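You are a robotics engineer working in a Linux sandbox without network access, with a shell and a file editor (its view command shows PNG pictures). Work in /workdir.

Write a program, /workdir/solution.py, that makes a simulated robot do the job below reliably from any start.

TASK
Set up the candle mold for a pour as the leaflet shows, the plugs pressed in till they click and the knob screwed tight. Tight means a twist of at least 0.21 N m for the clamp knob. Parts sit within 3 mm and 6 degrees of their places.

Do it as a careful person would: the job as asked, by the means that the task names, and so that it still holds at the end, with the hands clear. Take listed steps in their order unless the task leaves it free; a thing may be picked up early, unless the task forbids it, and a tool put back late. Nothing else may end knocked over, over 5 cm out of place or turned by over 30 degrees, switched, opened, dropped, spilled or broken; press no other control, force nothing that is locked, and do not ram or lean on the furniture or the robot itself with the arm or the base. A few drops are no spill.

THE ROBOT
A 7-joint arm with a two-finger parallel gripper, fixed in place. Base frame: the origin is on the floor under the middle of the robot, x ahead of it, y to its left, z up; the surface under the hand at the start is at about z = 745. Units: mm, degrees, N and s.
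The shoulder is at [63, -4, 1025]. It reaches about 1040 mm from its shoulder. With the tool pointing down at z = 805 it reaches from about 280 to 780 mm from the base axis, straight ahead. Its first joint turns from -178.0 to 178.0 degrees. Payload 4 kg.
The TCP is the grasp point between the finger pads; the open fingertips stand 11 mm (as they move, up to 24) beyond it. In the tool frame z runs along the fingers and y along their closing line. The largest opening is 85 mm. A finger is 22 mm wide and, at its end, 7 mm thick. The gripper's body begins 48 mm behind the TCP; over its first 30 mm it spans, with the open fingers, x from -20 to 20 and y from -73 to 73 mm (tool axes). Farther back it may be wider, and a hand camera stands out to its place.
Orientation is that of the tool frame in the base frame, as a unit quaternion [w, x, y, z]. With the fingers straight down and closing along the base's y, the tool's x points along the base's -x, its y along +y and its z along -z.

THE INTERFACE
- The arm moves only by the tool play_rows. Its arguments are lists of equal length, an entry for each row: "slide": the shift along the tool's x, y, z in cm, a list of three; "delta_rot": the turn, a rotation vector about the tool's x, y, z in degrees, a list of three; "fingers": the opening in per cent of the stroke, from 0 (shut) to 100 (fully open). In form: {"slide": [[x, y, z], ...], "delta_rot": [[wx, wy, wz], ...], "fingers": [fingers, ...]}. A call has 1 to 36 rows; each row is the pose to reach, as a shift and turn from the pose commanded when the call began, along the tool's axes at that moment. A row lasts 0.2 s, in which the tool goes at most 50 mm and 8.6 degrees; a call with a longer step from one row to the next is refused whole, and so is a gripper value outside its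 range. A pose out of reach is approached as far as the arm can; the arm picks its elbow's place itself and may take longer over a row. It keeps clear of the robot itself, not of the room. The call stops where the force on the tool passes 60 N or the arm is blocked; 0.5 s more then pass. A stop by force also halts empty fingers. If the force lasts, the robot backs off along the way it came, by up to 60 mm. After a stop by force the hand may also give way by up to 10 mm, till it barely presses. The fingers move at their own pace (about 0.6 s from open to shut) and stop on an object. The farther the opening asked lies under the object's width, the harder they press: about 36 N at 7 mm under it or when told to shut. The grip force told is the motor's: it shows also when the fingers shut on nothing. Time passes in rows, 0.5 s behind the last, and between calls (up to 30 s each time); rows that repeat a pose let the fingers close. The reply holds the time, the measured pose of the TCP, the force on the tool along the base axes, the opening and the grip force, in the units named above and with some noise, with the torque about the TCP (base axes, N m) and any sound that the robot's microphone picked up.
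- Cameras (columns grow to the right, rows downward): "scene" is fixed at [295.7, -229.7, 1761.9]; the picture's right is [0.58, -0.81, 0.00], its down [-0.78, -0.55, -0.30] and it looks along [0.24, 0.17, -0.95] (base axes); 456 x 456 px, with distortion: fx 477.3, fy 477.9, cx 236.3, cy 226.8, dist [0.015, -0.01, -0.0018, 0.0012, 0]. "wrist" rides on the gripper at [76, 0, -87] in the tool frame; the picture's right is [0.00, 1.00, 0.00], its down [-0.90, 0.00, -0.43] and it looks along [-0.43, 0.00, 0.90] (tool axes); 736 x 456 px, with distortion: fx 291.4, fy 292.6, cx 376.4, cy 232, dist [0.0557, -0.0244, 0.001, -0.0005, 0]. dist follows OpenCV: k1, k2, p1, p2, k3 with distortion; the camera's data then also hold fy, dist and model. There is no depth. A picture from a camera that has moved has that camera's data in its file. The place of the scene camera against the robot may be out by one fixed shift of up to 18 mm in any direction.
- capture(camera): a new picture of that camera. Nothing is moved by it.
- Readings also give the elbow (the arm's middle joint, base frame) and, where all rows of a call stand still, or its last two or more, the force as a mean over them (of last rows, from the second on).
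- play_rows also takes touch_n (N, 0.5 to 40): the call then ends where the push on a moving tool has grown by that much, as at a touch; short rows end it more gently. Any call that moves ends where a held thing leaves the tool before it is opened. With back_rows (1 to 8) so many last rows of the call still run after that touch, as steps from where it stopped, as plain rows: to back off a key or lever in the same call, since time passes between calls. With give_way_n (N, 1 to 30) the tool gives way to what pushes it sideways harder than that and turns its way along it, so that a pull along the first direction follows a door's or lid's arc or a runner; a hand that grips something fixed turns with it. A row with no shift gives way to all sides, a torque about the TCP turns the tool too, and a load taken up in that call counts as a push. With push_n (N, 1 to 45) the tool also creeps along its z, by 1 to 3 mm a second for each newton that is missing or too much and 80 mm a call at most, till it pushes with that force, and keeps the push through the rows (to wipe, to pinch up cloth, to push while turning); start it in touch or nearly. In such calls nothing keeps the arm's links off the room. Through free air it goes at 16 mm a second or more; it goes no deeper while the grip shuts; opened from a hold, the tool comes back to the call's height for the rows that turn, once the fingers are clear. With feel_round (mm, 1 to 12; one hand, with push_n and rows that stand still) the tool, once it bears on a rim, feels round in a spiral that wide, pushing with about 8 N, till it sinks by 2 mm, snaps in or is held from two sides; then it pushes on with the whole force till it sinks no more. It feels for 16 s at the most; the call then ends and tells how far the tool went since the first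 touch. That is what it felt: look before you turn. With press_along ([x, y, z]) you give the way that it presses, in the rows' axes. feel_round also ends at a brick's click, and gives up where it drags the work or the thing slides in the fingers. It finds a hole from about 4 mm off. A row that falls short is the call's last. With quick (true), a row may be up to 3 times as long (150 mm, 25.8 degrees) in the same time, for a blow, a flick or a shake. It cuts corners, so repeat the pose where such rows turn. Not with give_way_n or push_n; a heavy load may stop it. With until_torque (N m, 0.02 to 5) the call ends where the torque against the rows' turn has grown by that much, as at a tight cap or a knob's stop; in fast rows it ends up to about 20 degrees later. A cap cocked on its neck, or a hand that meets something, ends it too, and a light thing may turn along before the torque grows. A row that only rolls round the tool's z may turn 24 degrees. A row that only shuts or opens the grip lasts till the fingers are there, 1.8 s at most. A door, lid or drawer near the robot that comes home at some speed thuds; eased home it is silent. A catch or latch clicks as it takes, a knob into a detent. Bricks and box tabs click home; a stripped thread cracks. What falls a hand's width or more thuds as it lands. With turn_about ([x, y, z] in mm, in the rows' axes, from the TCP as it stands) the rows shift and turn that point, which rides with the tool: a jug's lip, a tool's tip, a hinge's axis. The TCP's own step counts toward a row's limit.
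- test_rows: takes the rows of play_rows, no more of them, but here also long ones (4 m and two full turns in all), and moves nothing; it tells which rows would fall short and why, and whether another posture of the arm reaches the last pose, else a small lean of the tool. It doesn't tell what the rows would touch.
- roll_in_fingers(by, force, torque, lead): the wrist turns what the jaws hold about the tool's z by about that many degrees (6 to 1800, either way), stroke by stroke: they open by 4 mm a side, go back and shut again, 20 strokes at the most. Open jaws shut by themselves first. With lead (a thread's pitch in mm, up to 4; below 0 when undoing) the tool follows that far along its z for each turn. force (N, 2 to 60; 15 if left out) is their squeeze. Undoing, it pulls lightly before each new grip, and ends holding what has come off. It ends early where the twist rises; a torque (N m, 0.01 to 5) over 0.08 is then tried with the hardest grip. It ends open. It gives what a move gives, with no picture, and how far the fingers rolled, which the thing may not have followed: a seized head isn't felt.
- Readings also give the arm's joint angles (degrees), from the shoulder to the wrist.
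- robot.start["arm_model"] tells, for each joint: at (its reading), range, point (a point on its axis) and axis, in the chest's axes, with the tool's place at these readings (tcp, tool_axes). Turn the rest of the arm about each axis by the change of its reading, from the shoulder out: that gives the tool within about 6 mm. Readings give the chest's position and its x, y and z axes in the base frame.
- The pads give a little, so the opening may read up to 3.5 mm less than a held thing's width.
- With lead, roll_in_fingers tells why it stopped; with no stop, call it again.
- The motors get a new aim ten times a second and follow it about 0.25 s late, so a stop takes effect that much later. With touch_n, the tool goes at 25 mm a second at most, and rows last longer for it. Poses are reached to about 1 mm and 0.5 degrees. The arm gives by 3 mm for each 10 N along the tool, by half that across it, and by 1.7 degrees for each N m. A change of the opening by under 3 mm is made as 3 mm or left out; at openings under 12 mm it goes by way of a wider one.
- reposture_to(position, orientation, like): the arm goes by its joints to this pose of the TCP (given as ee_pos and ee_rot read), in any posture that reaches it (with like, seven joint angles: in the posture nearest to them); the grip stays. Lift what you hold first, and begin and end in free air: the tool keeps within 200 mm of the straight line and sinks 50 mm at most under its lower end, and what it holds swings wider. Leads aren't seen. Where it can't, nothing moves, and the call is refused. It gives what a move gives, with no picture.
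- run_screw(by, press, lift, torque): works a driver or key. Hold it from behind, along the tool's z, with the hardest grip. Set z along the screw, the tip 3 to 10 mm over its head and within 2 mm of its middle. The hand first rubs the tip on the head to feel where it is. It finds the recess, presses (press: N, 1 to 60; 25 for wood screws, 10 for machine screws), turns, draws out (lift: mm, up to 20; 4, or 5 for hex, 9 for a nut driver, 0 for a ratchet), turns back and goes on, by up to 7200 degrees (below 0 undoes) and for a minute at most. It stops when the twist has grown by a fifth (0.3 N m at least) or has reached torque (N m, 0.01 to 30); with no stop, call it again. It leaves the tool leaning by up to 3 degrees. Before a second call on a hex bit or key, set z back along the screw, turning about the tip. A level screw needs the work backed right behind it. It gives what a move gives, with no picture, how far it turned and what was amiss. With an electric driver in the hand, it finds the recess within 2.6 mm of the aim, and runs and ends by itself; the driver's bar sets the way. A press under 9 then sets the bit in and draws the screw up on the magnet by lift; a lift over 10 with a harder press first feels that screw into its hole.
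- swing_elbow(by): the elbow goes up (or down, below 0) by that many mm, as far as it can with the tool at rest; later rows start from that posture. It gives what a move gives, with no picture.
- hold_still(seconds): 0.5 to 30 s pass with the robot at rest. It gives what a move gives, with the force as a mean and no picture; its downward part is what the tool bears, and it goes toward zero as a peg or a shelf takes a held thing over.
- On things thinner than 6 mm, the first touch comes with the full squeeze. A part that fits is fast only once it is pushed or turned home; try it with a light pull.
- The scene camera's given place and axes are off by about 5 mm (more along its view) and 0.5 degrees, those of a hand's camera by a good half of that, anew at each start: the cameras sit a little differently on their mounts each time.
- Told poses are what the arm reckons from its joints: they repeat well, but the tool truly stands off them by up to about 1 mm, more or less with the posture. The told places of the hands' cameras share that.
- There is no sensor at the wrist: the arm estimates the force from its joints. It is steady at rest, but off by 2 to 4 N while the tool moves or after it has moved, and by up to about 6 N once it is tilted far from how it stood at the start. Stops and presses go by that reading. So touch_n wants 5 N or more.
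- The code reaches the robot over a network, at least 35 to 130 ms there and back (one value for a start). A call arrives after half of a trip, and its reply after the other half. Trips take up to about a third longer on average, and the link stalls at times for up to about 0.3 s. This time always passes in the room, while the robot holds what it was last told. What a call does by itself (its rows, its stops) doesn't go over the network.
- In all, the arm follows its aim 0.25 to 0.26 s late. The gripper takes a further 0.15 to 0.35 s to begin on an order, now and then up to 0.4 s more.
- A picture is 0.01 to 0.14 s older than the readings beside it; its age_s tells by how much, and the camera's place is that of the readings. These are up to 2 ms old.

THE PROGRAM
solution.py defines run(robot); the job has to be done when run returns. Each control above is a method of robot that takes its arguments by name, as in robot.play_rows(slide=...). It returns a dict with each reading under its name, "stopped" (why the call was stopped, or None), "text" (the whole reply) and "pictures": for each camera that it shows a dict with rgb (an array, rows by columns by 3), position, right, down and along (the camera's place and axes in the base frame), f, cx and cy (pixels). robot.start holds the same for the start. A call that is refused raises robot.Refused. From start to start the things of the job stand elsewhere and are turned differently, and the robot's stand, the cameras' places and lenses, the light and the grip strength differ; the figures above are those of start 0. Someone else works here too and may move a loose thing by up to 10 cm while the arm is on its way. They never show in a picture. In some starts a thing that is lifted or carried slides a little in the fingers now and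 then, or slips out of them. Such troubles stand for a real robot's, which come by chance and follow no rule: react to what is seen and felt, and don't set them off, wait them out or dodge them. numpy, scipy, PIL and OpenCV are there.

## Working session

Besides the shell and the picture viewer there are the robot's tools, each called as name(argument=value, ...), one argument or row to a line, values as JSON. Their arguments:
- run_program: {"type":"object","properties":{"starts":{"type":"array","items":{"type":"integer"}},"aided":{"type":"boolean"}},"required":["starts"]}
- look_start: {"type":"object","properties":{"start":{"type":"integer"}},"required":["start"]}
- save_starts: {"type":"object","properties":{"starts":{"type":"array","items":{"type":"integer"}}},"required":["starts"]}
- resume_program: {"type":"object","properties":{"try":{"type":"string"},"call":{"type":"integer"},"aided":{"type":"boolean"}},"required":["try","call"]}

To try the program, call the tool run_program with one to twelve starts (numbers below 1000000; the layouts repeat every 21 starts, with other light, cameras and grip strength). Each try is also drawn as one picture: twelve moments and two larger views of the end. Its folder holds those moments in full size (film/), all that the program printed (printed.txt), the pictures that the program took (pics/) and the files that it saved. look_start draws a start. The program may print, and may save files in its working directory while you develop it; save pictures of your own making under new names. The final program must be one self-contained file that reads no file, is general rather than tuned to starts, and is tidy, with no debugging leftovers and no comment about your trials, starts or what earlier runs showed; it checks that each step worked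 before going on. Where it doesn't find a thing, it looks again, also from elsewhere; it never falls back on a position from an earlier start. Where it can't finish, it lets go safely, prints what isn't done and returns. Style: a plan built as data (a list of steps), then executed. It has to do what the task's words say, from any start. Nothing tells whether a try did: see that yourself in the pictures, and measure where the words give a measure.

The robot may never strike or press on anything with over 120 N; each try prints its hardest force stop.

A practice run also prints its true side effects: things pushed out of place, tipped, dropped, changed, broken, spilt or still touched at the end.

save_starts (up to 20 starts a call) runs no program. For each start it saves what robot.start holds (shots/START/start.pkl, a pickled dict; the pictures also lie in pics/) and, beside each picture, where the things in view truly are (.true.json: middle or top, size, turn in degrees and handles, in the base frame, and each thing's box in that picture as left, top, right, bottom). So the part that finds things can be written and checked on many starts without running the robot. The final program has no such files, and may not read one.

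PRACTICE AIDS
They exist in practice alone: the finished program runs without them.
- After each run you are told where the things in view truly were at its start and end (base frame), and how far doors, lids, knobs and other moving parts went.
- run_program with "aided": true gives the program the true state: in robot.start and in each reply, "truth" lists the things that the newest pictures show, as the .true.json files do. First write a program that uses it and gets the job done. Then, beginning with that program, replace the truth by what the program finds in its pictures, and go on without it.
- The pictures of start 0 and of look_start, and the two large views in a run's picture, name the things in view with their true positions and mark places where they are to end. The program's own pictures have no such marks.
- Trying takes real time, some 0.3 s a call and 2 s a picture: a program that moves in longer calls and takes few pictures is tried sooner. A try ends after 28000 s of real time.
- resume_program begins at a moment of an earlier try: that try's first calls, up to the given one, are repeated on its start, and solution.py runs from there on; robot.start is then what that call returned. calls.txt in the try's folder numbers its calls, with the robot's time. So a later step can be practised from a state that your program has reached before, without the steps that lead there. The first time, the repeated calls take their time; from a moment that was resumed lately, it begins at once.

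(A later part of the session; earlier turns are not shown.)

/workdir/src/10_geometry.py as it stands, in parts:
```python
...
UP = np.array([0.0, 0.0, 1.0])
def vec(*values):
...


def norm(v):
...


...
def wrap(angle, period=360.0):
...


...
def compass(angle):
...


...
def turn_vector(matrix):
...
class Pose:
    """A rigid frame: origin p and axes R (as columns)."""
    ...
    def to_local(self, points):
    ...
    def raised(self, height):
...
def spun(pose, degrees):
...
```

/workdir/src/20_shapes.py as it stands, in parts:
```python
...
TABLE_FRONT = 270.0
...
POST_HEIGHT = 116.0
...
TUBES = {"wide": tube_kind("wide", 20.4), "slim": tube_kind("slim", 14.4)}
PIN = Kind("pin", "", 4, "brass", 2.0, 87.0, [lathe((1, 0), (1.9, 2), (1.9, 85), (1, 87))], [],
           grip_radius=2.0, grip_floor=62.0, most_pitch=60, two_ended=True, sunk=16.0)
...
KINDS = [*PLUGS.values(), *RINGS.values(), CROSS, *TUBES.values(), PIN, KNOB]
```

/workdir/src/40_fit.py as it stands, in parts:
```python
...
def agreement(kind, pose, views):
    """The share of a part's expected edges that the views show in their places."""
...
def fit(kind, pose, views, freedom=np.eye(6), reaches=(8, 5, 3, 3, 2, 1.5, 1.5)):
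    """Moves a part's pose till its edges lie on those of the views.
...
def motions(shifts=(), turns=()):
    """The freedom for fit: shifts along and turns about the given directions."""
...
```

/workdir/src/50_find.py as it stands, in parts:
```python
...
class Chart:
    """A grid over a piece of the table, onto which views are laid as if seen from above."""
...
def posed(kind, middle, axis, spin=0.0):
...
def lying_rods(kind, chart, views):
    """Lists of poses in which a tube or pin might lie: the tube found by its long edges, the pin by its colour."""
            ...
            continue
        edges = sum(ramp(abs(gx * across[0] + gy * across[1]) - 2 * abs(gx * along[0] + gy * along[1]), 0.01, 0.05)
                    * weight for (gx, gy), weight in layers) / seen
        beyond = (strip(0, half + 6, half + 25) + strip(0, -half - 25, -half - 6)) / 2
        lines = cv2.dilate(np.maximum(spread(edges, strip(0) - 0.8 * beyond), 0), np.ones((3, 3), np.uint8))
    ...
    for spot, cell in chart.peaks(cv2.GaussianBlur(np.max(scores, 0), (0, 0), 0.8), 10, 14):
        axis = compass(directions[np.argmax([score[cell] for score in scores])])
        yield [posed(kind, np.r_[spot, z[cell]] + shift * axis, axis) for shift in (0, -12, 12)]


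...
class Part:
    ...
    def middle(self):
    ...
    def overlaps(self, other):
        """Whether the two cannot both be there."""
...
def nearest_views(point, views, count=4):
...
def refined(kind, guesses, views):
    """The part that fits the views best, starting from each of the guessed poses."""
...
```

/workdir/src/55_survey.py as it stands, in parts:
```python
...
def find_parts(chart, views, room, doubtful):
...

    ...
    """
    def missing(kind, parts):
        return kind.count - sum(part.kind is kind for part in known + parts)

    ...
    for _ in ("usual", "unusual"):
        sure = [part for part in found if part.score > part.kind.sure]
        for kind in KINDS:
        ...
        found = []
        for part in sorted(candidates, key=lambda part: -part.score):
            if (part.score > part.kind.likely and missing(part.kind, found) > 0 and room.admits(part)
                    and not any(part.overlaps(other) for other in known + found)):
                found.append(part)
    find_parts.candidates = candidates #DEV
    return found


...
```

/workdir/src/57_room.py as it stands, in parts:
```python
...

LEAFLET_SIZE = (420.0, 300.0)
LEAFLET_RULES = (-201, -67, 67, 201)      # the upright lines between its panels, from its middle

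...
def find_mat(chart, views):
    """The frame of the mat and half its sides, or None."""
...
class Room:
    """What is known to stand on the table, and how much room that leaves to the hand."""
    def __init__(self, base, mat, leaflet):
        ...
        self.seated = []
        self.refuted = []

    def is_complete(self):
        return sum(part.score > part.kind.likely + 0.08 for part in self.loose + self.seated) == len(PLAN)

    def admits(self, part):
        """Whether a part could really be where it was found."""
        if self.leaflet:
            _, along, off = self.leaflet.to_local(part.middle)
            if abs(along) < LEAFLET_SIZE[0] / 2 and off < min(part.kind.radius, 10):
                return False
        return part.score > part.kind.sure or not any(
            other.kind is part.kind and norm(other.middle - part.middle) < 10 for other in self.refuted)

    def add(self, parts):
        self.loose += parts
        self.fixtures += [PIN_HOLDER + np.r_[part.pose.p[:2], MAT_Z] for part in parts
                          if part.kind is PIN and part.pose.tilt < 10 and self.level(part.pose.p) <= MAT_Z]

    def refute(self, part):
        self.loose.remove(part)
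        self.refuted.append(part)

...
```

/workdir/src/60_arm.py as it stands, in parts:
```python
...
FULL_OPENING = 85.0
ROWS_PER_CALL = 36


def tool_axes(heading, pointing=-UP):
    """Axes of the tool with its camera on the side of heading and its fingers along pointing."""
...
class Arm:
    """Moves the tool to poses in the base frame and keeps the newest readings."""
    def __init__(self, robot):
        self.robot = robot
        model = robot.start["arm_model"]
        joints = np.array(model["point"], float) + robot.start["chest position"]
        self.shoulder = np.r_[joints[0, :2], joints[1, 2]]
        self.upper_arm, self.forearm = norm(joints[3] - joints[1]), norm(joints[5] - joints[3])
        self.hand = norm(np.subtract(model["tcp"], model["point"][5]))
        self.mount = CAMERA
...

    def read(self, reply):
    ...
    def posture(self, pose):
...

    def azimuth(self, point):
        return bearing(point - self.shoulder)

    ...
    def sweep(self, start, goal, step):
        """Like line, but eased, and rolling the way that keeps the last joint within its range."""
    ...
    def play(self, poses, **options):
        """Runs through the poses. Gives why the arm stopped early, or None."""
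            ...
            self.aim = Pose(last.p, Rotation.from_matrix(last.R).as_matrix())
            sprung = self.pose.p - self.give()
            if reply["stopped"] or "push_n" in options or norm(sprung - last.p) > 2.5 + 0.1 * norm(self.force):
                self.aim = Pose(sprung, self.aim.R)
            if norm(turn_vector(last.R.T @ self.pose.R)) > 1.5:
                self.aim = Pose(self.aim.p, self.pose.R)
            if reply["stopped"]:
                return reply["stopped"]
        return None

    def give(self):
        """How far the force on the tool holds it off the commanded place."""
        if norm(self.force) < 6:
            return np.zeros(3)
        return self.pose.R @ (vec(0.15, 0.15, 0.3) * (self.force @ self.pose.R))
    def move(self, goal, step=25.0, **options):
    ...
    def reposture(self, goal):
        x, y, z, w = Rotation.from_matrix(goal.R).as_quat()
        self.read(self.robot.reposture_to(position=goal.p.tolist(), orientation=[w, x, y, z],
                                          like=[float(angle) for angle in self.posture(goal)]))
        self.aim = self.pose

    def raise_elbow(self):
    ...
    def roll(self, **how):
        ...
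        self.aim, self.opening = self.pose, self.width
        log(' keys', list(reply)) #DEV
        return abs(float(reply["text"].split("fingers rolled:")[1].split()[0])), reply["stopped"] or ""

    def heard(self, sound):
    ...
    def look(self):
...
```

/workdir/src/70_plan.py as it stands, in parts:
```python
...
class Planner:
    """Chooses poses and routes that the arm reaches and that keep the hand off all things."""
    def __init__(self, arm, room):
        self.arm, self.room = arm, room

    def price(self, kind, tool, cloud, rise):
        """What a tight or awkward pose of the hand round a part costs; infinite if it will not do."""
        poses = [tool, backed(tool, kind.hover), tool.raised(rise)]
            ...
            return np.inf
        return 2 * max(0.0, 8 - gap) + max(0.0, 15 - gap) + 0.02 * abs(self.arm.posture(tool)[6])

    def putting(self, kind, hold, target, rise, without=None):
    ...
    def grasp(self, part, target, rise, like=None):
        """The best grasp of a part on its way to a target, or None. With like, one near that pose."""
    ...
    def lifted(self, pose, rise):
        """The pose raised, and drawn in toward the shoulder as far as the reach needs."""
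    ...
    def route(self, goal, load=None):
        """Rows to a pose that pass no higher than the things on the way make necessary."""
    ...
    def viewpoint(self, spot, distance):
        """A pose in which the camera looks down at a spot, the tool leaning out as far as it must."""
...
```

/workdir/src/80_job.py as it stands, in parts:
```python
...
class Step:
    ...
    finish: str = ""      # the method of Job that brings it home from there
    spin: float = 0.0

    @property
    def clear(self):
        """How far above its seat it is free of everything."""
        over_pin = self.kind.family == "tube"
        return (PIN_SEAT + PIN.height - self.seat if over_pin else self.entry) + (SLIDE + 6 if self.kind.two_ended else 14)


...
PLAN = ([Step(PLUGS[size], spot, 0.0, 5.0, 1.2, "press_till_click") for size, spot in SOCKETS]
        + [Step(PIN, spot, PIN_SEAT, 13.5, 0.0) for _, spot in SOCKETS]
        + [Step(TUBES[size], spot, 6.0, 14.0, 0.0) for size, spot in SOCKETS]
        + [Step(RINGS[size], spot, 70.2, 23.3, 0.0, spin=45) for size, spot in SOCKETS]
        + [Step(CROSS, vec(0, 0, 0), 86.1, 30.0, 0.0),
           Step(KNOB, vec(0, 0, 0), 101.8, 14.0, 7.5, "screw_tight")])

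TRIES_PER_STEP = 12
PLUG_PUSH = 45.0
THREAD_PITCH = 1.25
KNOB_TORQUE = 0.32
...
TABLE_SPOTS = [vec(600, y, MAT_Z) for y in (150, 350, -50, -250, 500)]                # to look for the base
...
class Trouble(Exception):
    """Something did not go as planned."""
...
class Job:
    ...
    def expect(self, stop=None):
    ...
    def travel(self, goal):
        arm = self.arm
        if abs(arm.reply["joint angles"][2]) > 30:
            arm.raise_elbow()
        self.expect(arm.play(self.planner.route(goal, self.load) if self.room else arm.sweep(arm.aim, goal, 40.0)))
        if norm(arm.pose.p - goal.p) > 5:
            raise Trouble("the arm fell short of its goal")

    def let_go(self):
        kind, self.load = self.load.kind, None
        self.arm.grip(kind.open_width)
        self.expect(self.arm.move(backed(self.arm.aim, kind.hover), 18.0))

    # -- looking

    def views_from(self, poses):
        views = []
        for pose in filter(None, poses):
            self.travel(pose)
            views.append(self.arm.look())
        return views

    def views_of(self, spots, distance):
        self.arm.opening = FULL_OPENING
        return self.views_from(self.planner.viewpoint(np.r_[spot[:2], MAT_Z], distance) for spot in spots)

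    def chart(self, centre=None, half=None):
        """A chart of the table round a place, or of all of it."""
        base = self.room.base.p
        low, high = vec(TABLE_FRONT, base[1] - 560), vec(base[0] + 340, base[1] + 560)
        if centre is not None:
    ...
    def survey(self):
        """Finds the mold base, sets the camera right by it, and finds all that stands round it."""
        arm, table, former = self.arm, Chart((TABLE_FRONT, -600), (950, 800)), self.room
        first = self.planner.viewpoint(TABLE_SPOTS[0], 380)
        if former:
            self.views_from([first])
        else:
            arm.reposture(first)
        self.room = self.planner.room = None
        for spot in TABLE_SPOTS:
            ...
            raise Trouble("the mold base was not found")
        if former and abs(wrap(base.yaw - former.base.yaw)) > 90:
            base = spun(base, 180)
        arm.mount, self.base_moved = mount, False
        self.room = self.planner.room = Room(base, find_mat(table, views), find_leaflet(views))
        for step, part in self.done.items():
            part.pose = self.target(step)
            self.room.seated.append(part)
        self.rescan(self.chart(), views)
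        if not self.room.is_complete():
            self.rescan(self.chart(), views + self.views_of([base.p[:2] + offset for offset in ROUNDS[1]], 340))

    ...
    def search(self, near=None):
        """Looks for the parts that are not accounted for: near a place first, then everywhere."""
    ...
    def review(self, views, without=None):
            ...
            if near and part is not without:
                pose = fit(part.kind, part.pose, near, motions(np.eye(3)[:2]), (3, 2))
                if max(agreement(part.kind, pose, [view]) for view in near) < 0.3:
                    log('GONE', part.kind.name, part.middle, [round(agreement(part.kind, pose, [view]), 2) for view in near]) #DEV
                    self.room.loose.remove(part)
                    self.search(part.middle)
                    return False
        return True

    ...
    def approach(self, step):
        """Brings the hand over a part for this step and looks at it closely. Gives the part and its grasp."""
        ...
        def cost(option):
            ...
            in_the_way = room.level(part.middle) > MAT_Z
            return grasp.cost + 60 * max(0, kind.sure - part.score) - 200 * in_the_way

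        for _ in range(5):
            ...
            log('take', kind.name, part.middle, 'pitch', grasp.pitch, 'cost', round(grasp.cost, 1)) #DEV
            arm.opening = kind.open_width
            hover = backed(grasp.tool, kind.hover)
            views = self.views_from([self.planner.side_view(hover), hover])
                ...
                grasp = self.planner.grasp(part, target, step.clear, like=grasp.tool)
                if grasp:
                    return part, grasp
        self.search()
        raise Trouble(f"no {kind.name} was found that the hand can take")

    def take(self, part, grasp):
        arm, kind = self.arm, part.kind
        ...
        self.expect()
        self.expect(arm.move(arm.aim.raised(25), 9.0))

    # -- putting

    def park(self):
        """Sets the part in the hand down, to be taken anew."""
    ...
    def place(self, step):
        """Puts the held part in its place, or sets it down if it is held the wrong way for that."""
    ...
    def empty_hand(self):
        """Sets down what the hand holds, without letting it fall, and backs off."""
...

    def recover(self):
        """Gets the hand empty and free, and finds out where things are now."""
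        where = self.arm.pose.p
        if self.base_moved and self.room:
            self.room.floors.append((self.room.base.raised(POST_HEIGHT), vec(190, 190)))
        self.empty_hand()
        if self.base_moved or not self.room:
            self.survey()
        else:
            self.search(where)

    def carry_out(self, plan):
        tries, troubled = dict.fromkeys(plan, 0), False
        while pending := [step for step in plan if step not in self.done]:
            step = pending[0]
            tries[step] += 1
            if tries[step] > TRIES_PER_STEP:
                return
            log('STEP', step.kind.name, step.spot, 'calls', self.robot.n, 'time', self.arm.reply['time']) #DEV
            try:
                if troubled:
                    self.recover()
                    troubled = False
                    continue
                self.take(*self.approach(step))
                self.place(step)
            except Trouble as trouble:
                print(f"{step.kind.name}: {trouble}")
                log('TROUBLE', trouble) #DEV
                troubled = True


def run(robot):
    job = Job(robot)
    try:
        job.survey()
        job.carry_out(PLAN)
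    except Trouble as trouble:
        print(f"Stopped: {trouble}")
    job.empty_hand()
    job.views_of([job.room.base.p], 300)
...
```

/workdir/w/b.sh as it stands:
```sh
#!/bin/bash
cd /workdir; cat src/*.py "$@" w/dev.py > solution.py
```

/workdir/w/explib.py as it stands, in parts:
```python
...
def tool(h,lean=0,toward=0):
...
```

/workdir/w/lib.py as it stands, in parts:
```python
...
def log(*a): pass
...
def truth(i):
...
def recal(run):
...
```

View /workdir/w/m.png

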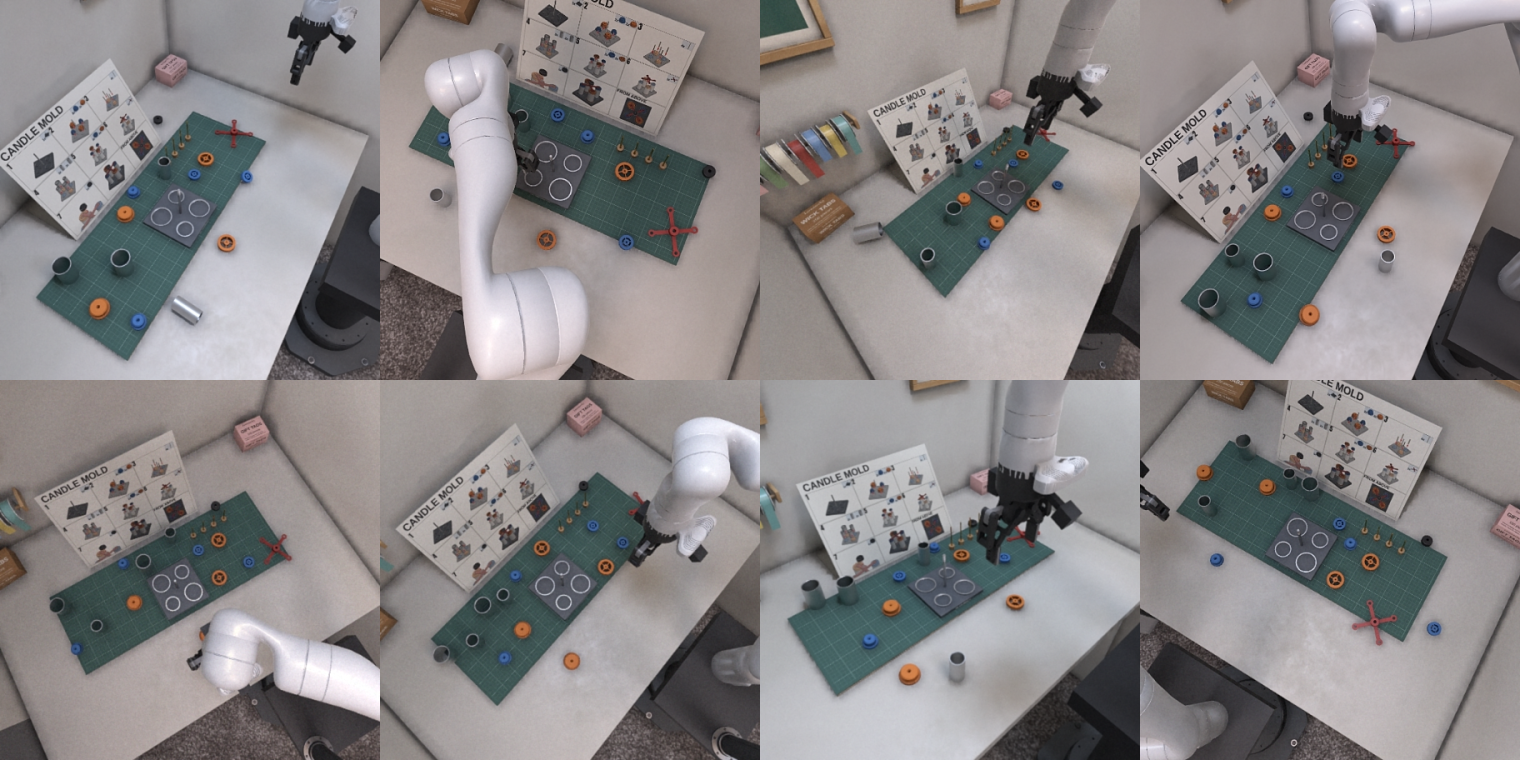

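```bash
cd /workdir && cp -r src src_012 && python - <<'E'
import re
def sub(f,a,b,n=1):
    s=open(f).read(); assert s.count(a)>=1,(f,a); assert n!=1 or s.count(a)==1,(f,a,s.count(a)); open(f,'w').write(s.replace(a,b))
A='src/60_arm.py'
sub(A,'''            sprung = self.pose.p - self.give()
            if reply["stopped"] or "push_n" in options or norm(sprung - last.p) > 2.5 + 0.1 * norm(self.force):
                self.aim = Pose(sprung, self.aim.R)
            if norm(turn_vector(last.R.T @ self.pose.R)) > 1.5:
                self.aim = Pose(self.aim.p, self.pose.R)
            if reply["stopped"]:
                return reply["stopped"]
        return None
''','''            sprung = self.pose.p - self.give()
            short = norm(sprung - last.p) - 0.1 * norm(self.force)
            askew = norm(turn_vector(last.R.T @ self.pose.R))
            if reply["stopped"] or "push_n" in options or short > 2.5:
                self.aim = Pose(sprung, self.aim.R)
            if askew > 1.5:
                self.aim = Pose(self.aim.p, self.pose.R)
            if reply["stopped"]:
                return reply["stopped"]
            if "push_n" not in options and (short > 5 or askew > 6):
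                return FELL_SHORT
        return None
''')
sub(A,'''ROWS_PER_CALL = 36
''','''ROWS_PER_CALL = 36
FELL_SHORT = "the arm fell short of its goal"
''')
sub(A,'''    def azimuth(self, point):
''','''    def is_twisted(self):
        """Whether the wrist has turned over into a posture in which its joints soon run out of range."""
        twist, wrist, roll = self.reply["joint angles"][4:]
        return wrist < -8 or abs(twist) > 125 or abs(roll) > 170

    def azimuth(self, point):
''')
sub(A,'''        log(' keys', list(reply)) #DEV
        return abs(float(reply["text"].split("fingers rolled:")[1].split()[0])), reply["stopped"] or ""
''','''        log(' rolled', repr(reply["fingers rolled"])) #DEV
        return abs(float(reply["text"].split("fingers rolled:")[1].split()[0])), reply["stopped"] or ""
''')
P='src/70_plan.py'
sub(P,'''        return 2 * max(0.0, 8 - gap) + max(0.0, 15 - gap) + 0.02 * abs(self.arm.posture(tool)[6])
''','''        twist, wrist, roll = self.arm.posture(tool)[4:]
        strain = 0.04 * abs(twist) + 0.3 * max(0.0, 40 - wrist) + 0.02 * abs(roll)
        mishaps = sum(norm(tool.p - other.p) < 15 and norm(turn_vector(other.R.T @ tool.R)) < 18 for other in self.unlucky)
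        return 2 * max(0.0, 8 - gap) + max(0.0, 15 - gap) + strain + 12 * mishaps
''')
sub(P,'''        self.arm, self.room = arm, room

''','''        self.arm, self.room = arm, room
        self.unlucky = []         # poses of the tool that have led to trouble

''')
J='src/80_job.py'
sub(J,'''        arm = self.arm
        if abs(arm.reply["joint angles"][2]) > 30:
            arm.raise_elbow()
        self.expect(arm.play(self.planner.route(goal, self.load) if self.room else arm.sweep(arm.aim, goal, 40.0)))
        if norm(arm.pose.p - goal.p) > 5:
            raise Trouble("the arm fell short of its goal")
''','''        arm = self.arm

        def go():
            if abs(arm.reply["joint angles"][2]) > 30:
                arm.raise_elbow()
            return arm.play(self.planner.route(goal, self.load) if self.room else arm.sweep(arm.aim, goal, 40.0))

        if arm.is_twisted() and norm(goal.p - arm.aim.p) > 100:
            self.unwind()
        stop = go()
        if stop == FELL_SHORT:
            self.unwind()
            stop = go()
        self.expect(stop)

    def unwind(self):
        """Rises above everything, and there brings the arm back into its usual posture."""
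        arm = self.arm
        log('UNWIND') #DEV
        for _ in range(10):
            if arm.pose.p[2] < FREE_AIR - 20:
                stop = arm.move(self.planner.lifted(arm.aim, FREE_AIR - arm.aim.p[2]), 35.0)
                self.expect(stop != FELL_SHORT and stop)
        if arm.pose.p[2] < FREE_AIR - 80:
            raise Trouble("the arm cannot rise")
        azimuth = arm.azimuth(arm.pose.p)
        arm.reposture(Pose(np.r_[(arm.shoulder + 450 * compass(azimuth))[:2], FREE_AIR], tool_axes(azimuth)))
        self.expect()
''')
sub(J,'''TRIES_PER_STEP = 12
''','''TRIES_PER_STEP = 12
FREE_AIR = 1100.0         # the height at which the hand may swing about
''')
E
grep -n "fingers rolled" runs/012_start23/log.txt | cut -c1-420 | head -3
cat > w/v6.py <<'E'
exec(open('/workdir/w/lib.py').read())
for run,kind in (('012_start35',TUBES['slim']),('012_start31',TUBES['wide']),('012_start33',TUBES['wide']),('012_start23',TUBES['slim']),('012_start28',TUBES['slim']),('010_start10',TUBES['wide']),('010_start12',TUBES['wide']),('010_start2',TUBES['slim'])):
    V,base=recal(run)[:2]; V=V[1:15]
    T=[t for t in truth(int(run.split('start')[1])) if 'tube' in t['name'] and t['tilt']>60][0]
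    table=Chart((TABLE_FRONT,-600),(950,800)); room=Room(base,find_mat(table,V),None)
    ch=Chart(vec(TABLE_FRONT,base.p[1]-560),vec(base.p[0]+340,base.p[1]+560),room)
    t0=time.time(); out=[]
    for i,g in enumerate(lying_rods(kind,ch,V)):
        p=refined(kind,g,V); d=norm(kind.middle(g[0])-T['centre'])
        if d<30: out.append(f"#{i} guess off {kind.middle(g[0])-T['centre']} -> {p.middle-T['centre']} {p.score:.2f}")
        elif p.score>0.38: out.append(f"false {p.middle.round()} {p.score:.2f}")
    print(run,round(time.time()-t0,1),out)
E
python w/v6.py
```

```text
676:  #465 roll_in_fingers 0 {'by': 1800, 'force': 15, 'torque': 0.32, 'lead': 1.25} t=913.2 p=[631.1, 190.8, 903.5] F=[-0.6, 0.3, -0.6] M=[-0.03, -0.2, 0.08] w=47.3 g=0.0 J=[33, 51, 35, 59, -27, 80, -164] mean force: [-0.66, -0.42, -0.35] | fingers rolled: 900.0 | strokes: 6
677: keys ['stopped', 'text', 'time', 'ee_pos', 'ee_rot', 'wrist_force', 'mean force', 'moment', 'gripper_width', 'grip_force', 'joint angles', 'elbow', 'chest position', 'chest axes', 'fingers rolled', 'strokes', 'pictures']
678:  #466 roll_in_fingers 0 {'by': 1800, 'force': 15, 'torque': 0.32, 'lead': 1.25} t=975.2 p=[631.6, 190.7, 902.0] F=[-1.0, -1.0, -0.8] M=[0.18, -0.36, 0.06] w=47.3 g=0.0 J=[32, 52, 35, 58, -27, 80, -164] mean force: [-0.68, -0.98, -0.84] | fingers rolled: 720.0 | strokes: 5
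012_start35 4.9 ['#0 guess off [ 0.   12.48  0.5 ] -> [ 9.87 10.11  0.71] 0.12', 'false [783. 256. 760.] 0.40']
012_start31 4.7 ['#0 guess off [ 1.   -1.59  0.5 ] -> [ 0.76 -1.   -0.53] 0.68', 'false [813.   3. 769.] 0.39', '#3 guess off [ 11.   -27.59   0.5 ] -> [  9.73 -28.46   1.24] 0.18']
012_start33 4.9 ['#1 guess off [-6.   -9.76  0.5 ] -> [-0.16  1.32 -0.65] 0.70']
012_start23 5.0 ['#0 guess off [  2.   -11.75  -0.5 ] -> [ 1.2  -9.35 -1.23] 0.30', '#1 guess off [ 0.   14.25 -0.5 ] -> [ 0.37 14.64  8.65] 0.27']
012_start28 5.2 ['#0 guess off [  2.   -12.76  -0.5 ] -> [ -5.93 -14.96   2.92] 0.26', '#1 guess off [-2.   11.24 -0.5 ] -> [ 0.39  7.74 -1.13] 0.21']
010_start10 4.8 ['#0 guess off [ 1.   -1.63  0.5 ] -> [ 0.57 -1.37 -1.15] 0.64']
010_start12 5.5 ['#2 guess off [ -6.   -12.92   0.5 ] -> [ 1.67  0.32 -1.27] 0.71']
010_start2 4.3 ['#0 guess off [ 0.  14.6 -0.5] -> [ 1.22 15.56  8.99] 0.30', '#1 guess off [  2.  -11.4  -0.5] -> [ 1.63 -9.69 -1.86] 0.31']
```

```bash
cd /workdir && python - <<'E'
def sub(f,a,b,n=1):
    s=open(f).read(); assert s.count(a)>=1,(f,a); assert n!=1 or s.count(a)==1,(f,a,s.count(a)); open(f,'w').write(s.replace(a,b))
F='src/50_find.py'
sub(F,'''        axis = compass(directions[np.argmax([score[cell] for score in scores])])
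        yield [posed(kind, np.r_[spot, z[cell]] + shift * axis, axis) for shift in (0, -12, 12)]
''','''        axis, middle = compass(directions[np.argmax([score[cell] for score in scores])]), np.r_[spot, z[cell]]
        near, aside = nearest_views(middle, views, 3), 0.65 * kind.radius * np.cross(UP, axis)
        poses = [fit(kind, posed(kind, middle + shift * axis + side * aside, axis), near, FLAT, (6, 4, 3))
                 for shift in (0, -12, 12) for side in ((0,) if kind is PIN else (0, -1, 1))]
        yield sorted(poses, key=lambda pose: -agreement(kind, pose, near))[:2]
''')
s=open('src/40_fit.py').read()
open('src/40_fit.py','w').write(s+'''

SIDEWAYS = motions(np.eye(3)[:2])
FLAT = motions(np.eye(3)[:2], [UP])
''')
sub('src/80_job.py','motions(np.eye(3)[:2])','SIDEWAYS',2)
E
python w/v6.py
```

```text
012_start35 6.6 ['#0 guess off [0.57 0.24 0.5 ] -> [ 0.21  0.88 -0.53] 0.76', 'false [782. 257. 760.] 0.46']
012_start31 7.0 ['#0 guess off [ 0.75 -1.25  0.5 ] -> [ 0.76 -1.   -0.53] 0.68']
012_start33 6.5 ['#1 guess off [-0.16  0.8   0.5 ] -> [-0.16  1.32 -0.66] 0.70']
012_start23 6.5 ['#0 guess off [ 0.07  0.35 -0.5 ] -> [-0.14  0.71 -1.05] 0.66', '#1 guess off [ 0.07  0.4  -0.5 ] -> [-0.14  0.71 -1.05] 0.66']
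012_start28 6.7 ['#0 guess off [ 1.2  -0.96 -0.5 ] -> [ 1.13 -0.57 -1.08] 0.60', '#1 guess off [ 0.89 -0.98 -0.5 ] -> [ 1.13 -0.57 -1.08] 0.60', 'false [783. 194. 760.] 0.38']
010_start10 7.0 ['#0 guess off [ 0.24 -1.96  0.5 ] -> [ 0.57 -1.37 -1.15] 0.64']
010_start12 6.6 ['#2 guess off [ 1.51 -0.66  0.5 ] -> [ 1.67  0.32 -1.28] 0.71']
010_start2 6.5 ['#0 guess off [ 0.77  0.54 -0.5 ] -> [-0.09  1.75 -2.2 ] 0.68', '#1 guess off [ 0.64  0.57 -0.5 ] -> [-0.09  1.75 -2.2 ] 0.67']
```

```bash
cd /workdir && python - <<'E'
def sub(f,a,b,n=1):
    s=open(f).read(); assert s.count(a)>=1,(f,a); assert n!=1 or s.count(a)==1,(f,a,s.count(a)); open(f,'w').write(s.replace(a,b))
A='src/60_arm.py'
sub(A,'''        log(' rolled', repr(reply["fingers rolled"])) #DEV
        return abs(float(reply["text"].split("fingers rolled:")[1].split()[0])), reply["stopped"] or ""
''','''        return abs(float(reply["fingers rolled"])), reply["stopped"] or ""
''')
sub(A,'''        x, y, z, w = Rotation.from_matrix(goal.R).as_quat()
        self.read(self.robot.reposture_to(position=goal.p.tolist(), orientation=[w, x, y, z],
                                          like=[float(angle) for angle in self.posture(goal)]))
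        self.aim = self.pose
''','''        """Goes by the joints to a pose in free air, in the usual posture. Gives whether it could."""
        x, y, z, w = Rotation.from_matrix(goal.R).as_quat()
        try:
            self.read(self.robot.reposture_to(position=goal.p.tolist(), orientation=[w, x, y, z],
                                              like=[float(angle) for angle in self.posture(goal)]))
        except self.robot.Refused:
            return False
        self.aim = self.pose
        return True
''')
R='src/57_room.py'
sub(R,'''        self.refuted = []

    def is_complete(self):
        return sum(part.score > part.kind.likely + 0.08 for part in self.loose + self.seated) == len(PLAN)

    def admits(self, part):
        """Whether a part could really be where it was found."""
        if self.leaflet:
            _, along, off = self.leaflet.to_local(part.middle)
            if abs(along) < LEAFLET_SIZE[0] / 2 and off < min(part.kind.radius, 10):
                return False
        return part.score > part.kind.sure or not any(
            other.kind is part.kind and norm(other.middle - part.middle) < 10 for other in self.refuted)
''','''        self.refuted = []
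        self.mistaken = None      # a kind of which one of the known parts may be something else

    def quota(self, kind):
        return kind.count + (kind is self.mistaken)

    def is_complete(self):
        found = [part.kind for part in self.loose + self.seated if part.score > part.kind.likely + 0.08]
        return all(found.count(kind) >= kind.count for kind in KINDS)

    def refutals(self, part):
        """How often a closer look has shown that such a part is not in this place."""
        return sum(other.kind is part.kind and norm(other.middle - part.middle) < 10 for other in self.refuted)

    def admits(self, part):
        """Whether a part could really be where it was found."""
        if self.leaflet:
            _, along, off = self.leaflet.to_local(part.middle)
            if abs(along) < LEAFLET_SIZE[0] / 2 and off < min(part.kind.radius, 10):
                return False
        return norm(part.middle[:2]) < FARTHEST and self.refutals(part) < (3 if part.score > part.kind.sure else 1)
''')
sub(R,'''LEAFLET_SIZE = (420.0, 300.0)
''','''FARTHEST = 1060.0                         # nothing farther from the robot is taken for a part
LEAFLET_SIZE = (420.0, 300.0)
''')
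sub('src/55_survey.py','return kind.count - sum(','return room.quota(kind) - sum(')
J='src/80_job.py'
sub(J,'''        self.robot = robot
        self.arm = Arm(robot)
        self.planner = Planner(self.arm, None)
        self.room = None
        self.base_moved = False
''','''        self.mishaps = (Trouble, robot.Refused, ValueError)
        self.arm = Arm(robot)
        self.planner = Planner(self.arm, None)
        self.room = None
        self.base = None          # the mold base as last seen
        self.base_moved = False
        self.attempt = None       # the pose of the tool that is being tried for taking a part
''')
sub(J,'''        azimuth = arm.azimuth(arm.pose.p)
        arm.reposture(Pose(np.r_[(arm.shoulder + 450 * compass(azimuth))[:2], FREE_AIR], tool_axes(azimuth)))
        self.expect()
''','''        for azimuth in arm.azimuth(arm.pose.p) + vec(0, -25, 25):
            if arm.reposture(Pose(np.r_[(arm.shoulder + 450 * compass(azimuth))[:2], FREE_AIR], tool_axes(azimuth))):
                break
        self.expect()
''')
sub(J,'''        arm, table, former = self.arm, Chart((TABLE_FRONT, -600), (950, 800)), self.room
        first = self.planner.viewpoint(TABLE_SPOTS[0], 380)
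        if former:
            self.views_from([first])
        else:
            arm.reposture(first)
''','''        arm, table = self.arm, Chart((TABLE_FRONT, -600), (950, 800))
        first = self.planner.viewpoint(TABLE_SPOTS[0], 380)
        if self.room or not arm.reposture(first):
            self.travel(first)
''')
sub(J,'''        if former and abs(wrap(base.yaw - former.base.yaw)) > 90:
            base = spun(base, 180)
        arm.mount, self.base_moved = mount, False
''','''        if self.base and abs(wrap(base.yaw - self.base.yaw)) > 90:
            base = spun(base, 180)
        arm.mount, self.base, self.base_moved = mount, base, False
''')
sub(J,'''                    self.room.loose.remove(part)
                    self.search(part.middle)
                    return False
''','''                    self.room.refute(part)
                    self.search(part.middle)
                    return False
''')
sub(J,'''            return grasp.cost + 60 * max(0, kind.sure - part.score) - 200 * in_the_way
''','''            return grasp.cost + 60 * max(0, kind.sure - part.score) + 40 * room.refutals(part) - 200 * in_the_way
''')
sub(J,'''            arm.opening = kind.open_width
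            hover''','''            arm.opening, self.attempt = kind.open_width, grasp.tool
            hover''')
sub(J,'''                if grasp:
                    return part, grasp
        self.search()
''','''                if grasp:
                    self.attempt = grasp.tool
                    return part, grasp
        room.mistaken, self.attempt = kind, None
        self.search()
''')
sub(J,'''        self.expect(arm.move(arm.aim.raised(25), 9.0))

    # -- putting
''','''        self.expect(arm.move(arm.aim.raised(25), 9.0))
        self.attempt = None

    # -- putting
''')
sub(J,'''        self.room.seated.append(part)
        self.let_go()
''','''        self.room.seated.append(part)
        self.room.mistaken = None
        self.let_go()
''')
s=open(J).read()
i=s.index('    def recover(self):')
s=s[:i]+'''    def recover(self):
        """Gets the hand empty and free, and finds out where things are now."""
        where = self.arm.pose.p
        if self.attempt:
            self.planner.unlucky.append(self.attempt)
            self.attempt = None
        if self.base_moved and self.room:
            self.room.floors.append((self.base.raised(POST_HEIGHT), vec(190, 190)))
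        self.empty_hand()
        if self.room and not self.base_moved:
            self.search(where)

    def carry_out(self, plan):
        """Works through the steps in their order, and mends what goes wrong on the way."""
        tries, troubled = dict.fromkeys(plan, 0), False
        while pending := [step for step in plan if step not in self.done]:
            step = pending[0]
            tries[step] += 1
            if tries[step] > TRIES_PER_STEP:
                return
            log('STEP', step, 'calls', self.arm.robot.n, 'time', self.arm.reply['time']) #DEV
            try:
                if troubled:
                    self.recover()
                    troubled = False
                elif self.base_moved or not self.room:
                    self.survey()
                else:
                    self.take(*self.approach(step))
                    self.place(step)
            except self.mishaps as trouble:
                print(f"{step}: {trouble}")
                log('TROUBLE', trouble if isinstance(trouble, Trouble) else _tb.format_exc()) #DEV
                troubled = True

    def withdraw(self):
        """Leaves the hand empty and well above the work."""
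        try:
            self.empty_hand()
            if self.room:
                self.arm.opening = FULL_OPENING
                self.travel(self.planner.viewpoint(self.base.p, 330))
                self.arm.look() #DEV
        except self.mishaps as trouble:
            print(f"Withdrawing: {trouble}")


def run(robot):
    job = Job(robot)
    job.carry_out(PLAN)
    job.withdraw()
    undone = [str(step) for step in PLAN if step not in job.done]
    print(f"Not done: {', '.join(undone)}." if undone else "The mold is set up.")
'''
s=s.replace('''    spin: float = 0.0

    @property
    def clear''','''    spin: float = 0.0

    def __str__(self):
        return f"step {PLAN.index(self) + 1} ({self.kind.name})"

    @property
    def clear''')
open(J,'w').write(s)
E
w/b.sh && python -c "import solution"; rm -f log.txt views.pkl; python - <<'E'
import pickle,glob
# type of the 'fingers rolled' reading, from the calls list of an earlier run
print(open('/workdir/runs/012_start23/calls.txt').read()[-400:])
E
```

```text
_rows
460 842.0 s capture
461 843.9 s play_rows
462 844.0 s capture
463 845.0 s play_rows
464 847.3 s play_rows
465 913.2 s roll_in_fingers
466 975.2 s roll_in_fingers
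467 1032.7 s roll_in_fingers
468 1033.7 s play_rows
469 1034.9 s play_rows
470 1034.9 s capture
471 1036.1 s swing_elbow
472 1038.9 s play_rows
473 1039.0 s capture
474 1040.2 s play_rows
475 1043.8 s play_rows
476 1043.9 s capture
```

```bash
cd /workdir && cat > w/sub.py <<'E'
def sub(f,a,b,n=1):
    import glob
    f=glob.glob(f'/workdir/src/{f}*')[0] if not f.endswith('.py') else f
    s=open(f).read(); assert s.count(a)>=1,(f,a); assert n!=1 or s.count(a)==1,(f,a,s.count(a)); open(f,'w').write(s.replace(a,b))
E
python - <<'E'
exec(open('/workdir/w/sub.py').read())
sub('57','''    def admits(self, part):
''','''    def credit(self, part):
        return part.score - 0.16 * self.refutals(part)

    def admits(self, part):
''')
sub('57','''        return norm(part.middle[:2]) < FARTHEST and self.refutals(part) < (3 if part.score > part.kind.sure else 1)
''','''        score = part.score if part.kind is self.mistaken else self.credit(part)
        return score > part.kind.likely and norm(part.middle[:2]) < FARTHEST
''')
sub('55','''        sure = [part for part in found if part.score > part.kind.sure]''','''        sure = [part for part in found if room.credit(part) > part.kind.sure]''')
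sub('55','''        for part in sorted(candidates, key=lambda part: -part.score):
            if (part.score > part.kind.likely and missing(part.kind, found) > 0 and room.admits(part)
                    and not any(part.overlaps(other) for other in known + found)):
''','''        for part in sorted(filter(room.admits, candidates), key=room.credit, reverse=True):
            if missing(part.kind, found) > 0 and not any(part.overlaps(other) for other in known + found):
''')
E
w/b.sh && python -c "import solution"; rm -f log.txt views.pkl; python w/ev.py 012_start35 012_start31 012_start24 | cut -c1-600
```

```text
012_start35 36.5 18 ?? knob 0.72 [846.66 -39.63 754.47] t0; ?? wide plug 0.75 [714.18 320.51 764.3 ] t0; false: slim ring 0.51o, slim plug 0.45o, wide plug 0.43o, wide plug 0.43o, slim tube 0.40, slim ring 0.40o
012_start31 42.5 18 ?? knob 0.74 [ 743.31 -230.89  762.16] t0; ?? wide plug 0.75 [594.69 352.49 764.03] t0; false: slim ring 0.47o, wide tube 0.43, slim plug 0.43o, slim ring 0.41o, wide plug 0.40o, slim plug 0.39o
012_start24 30.5 18 ?? knob 0.91 [ 835.7  -220.17  753.09] t0; ?? wide plug 0.68 [713.58 154.26 764.17] t0; wide plug 0.60 e=[-0.66  0.61  0.03] t14/14; false: slim ring 0.46o, slim plug 0.45o, slim ring 0.40o, wide ring 0.40o, slim plug 0.39o, wide plug 0.37o
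```

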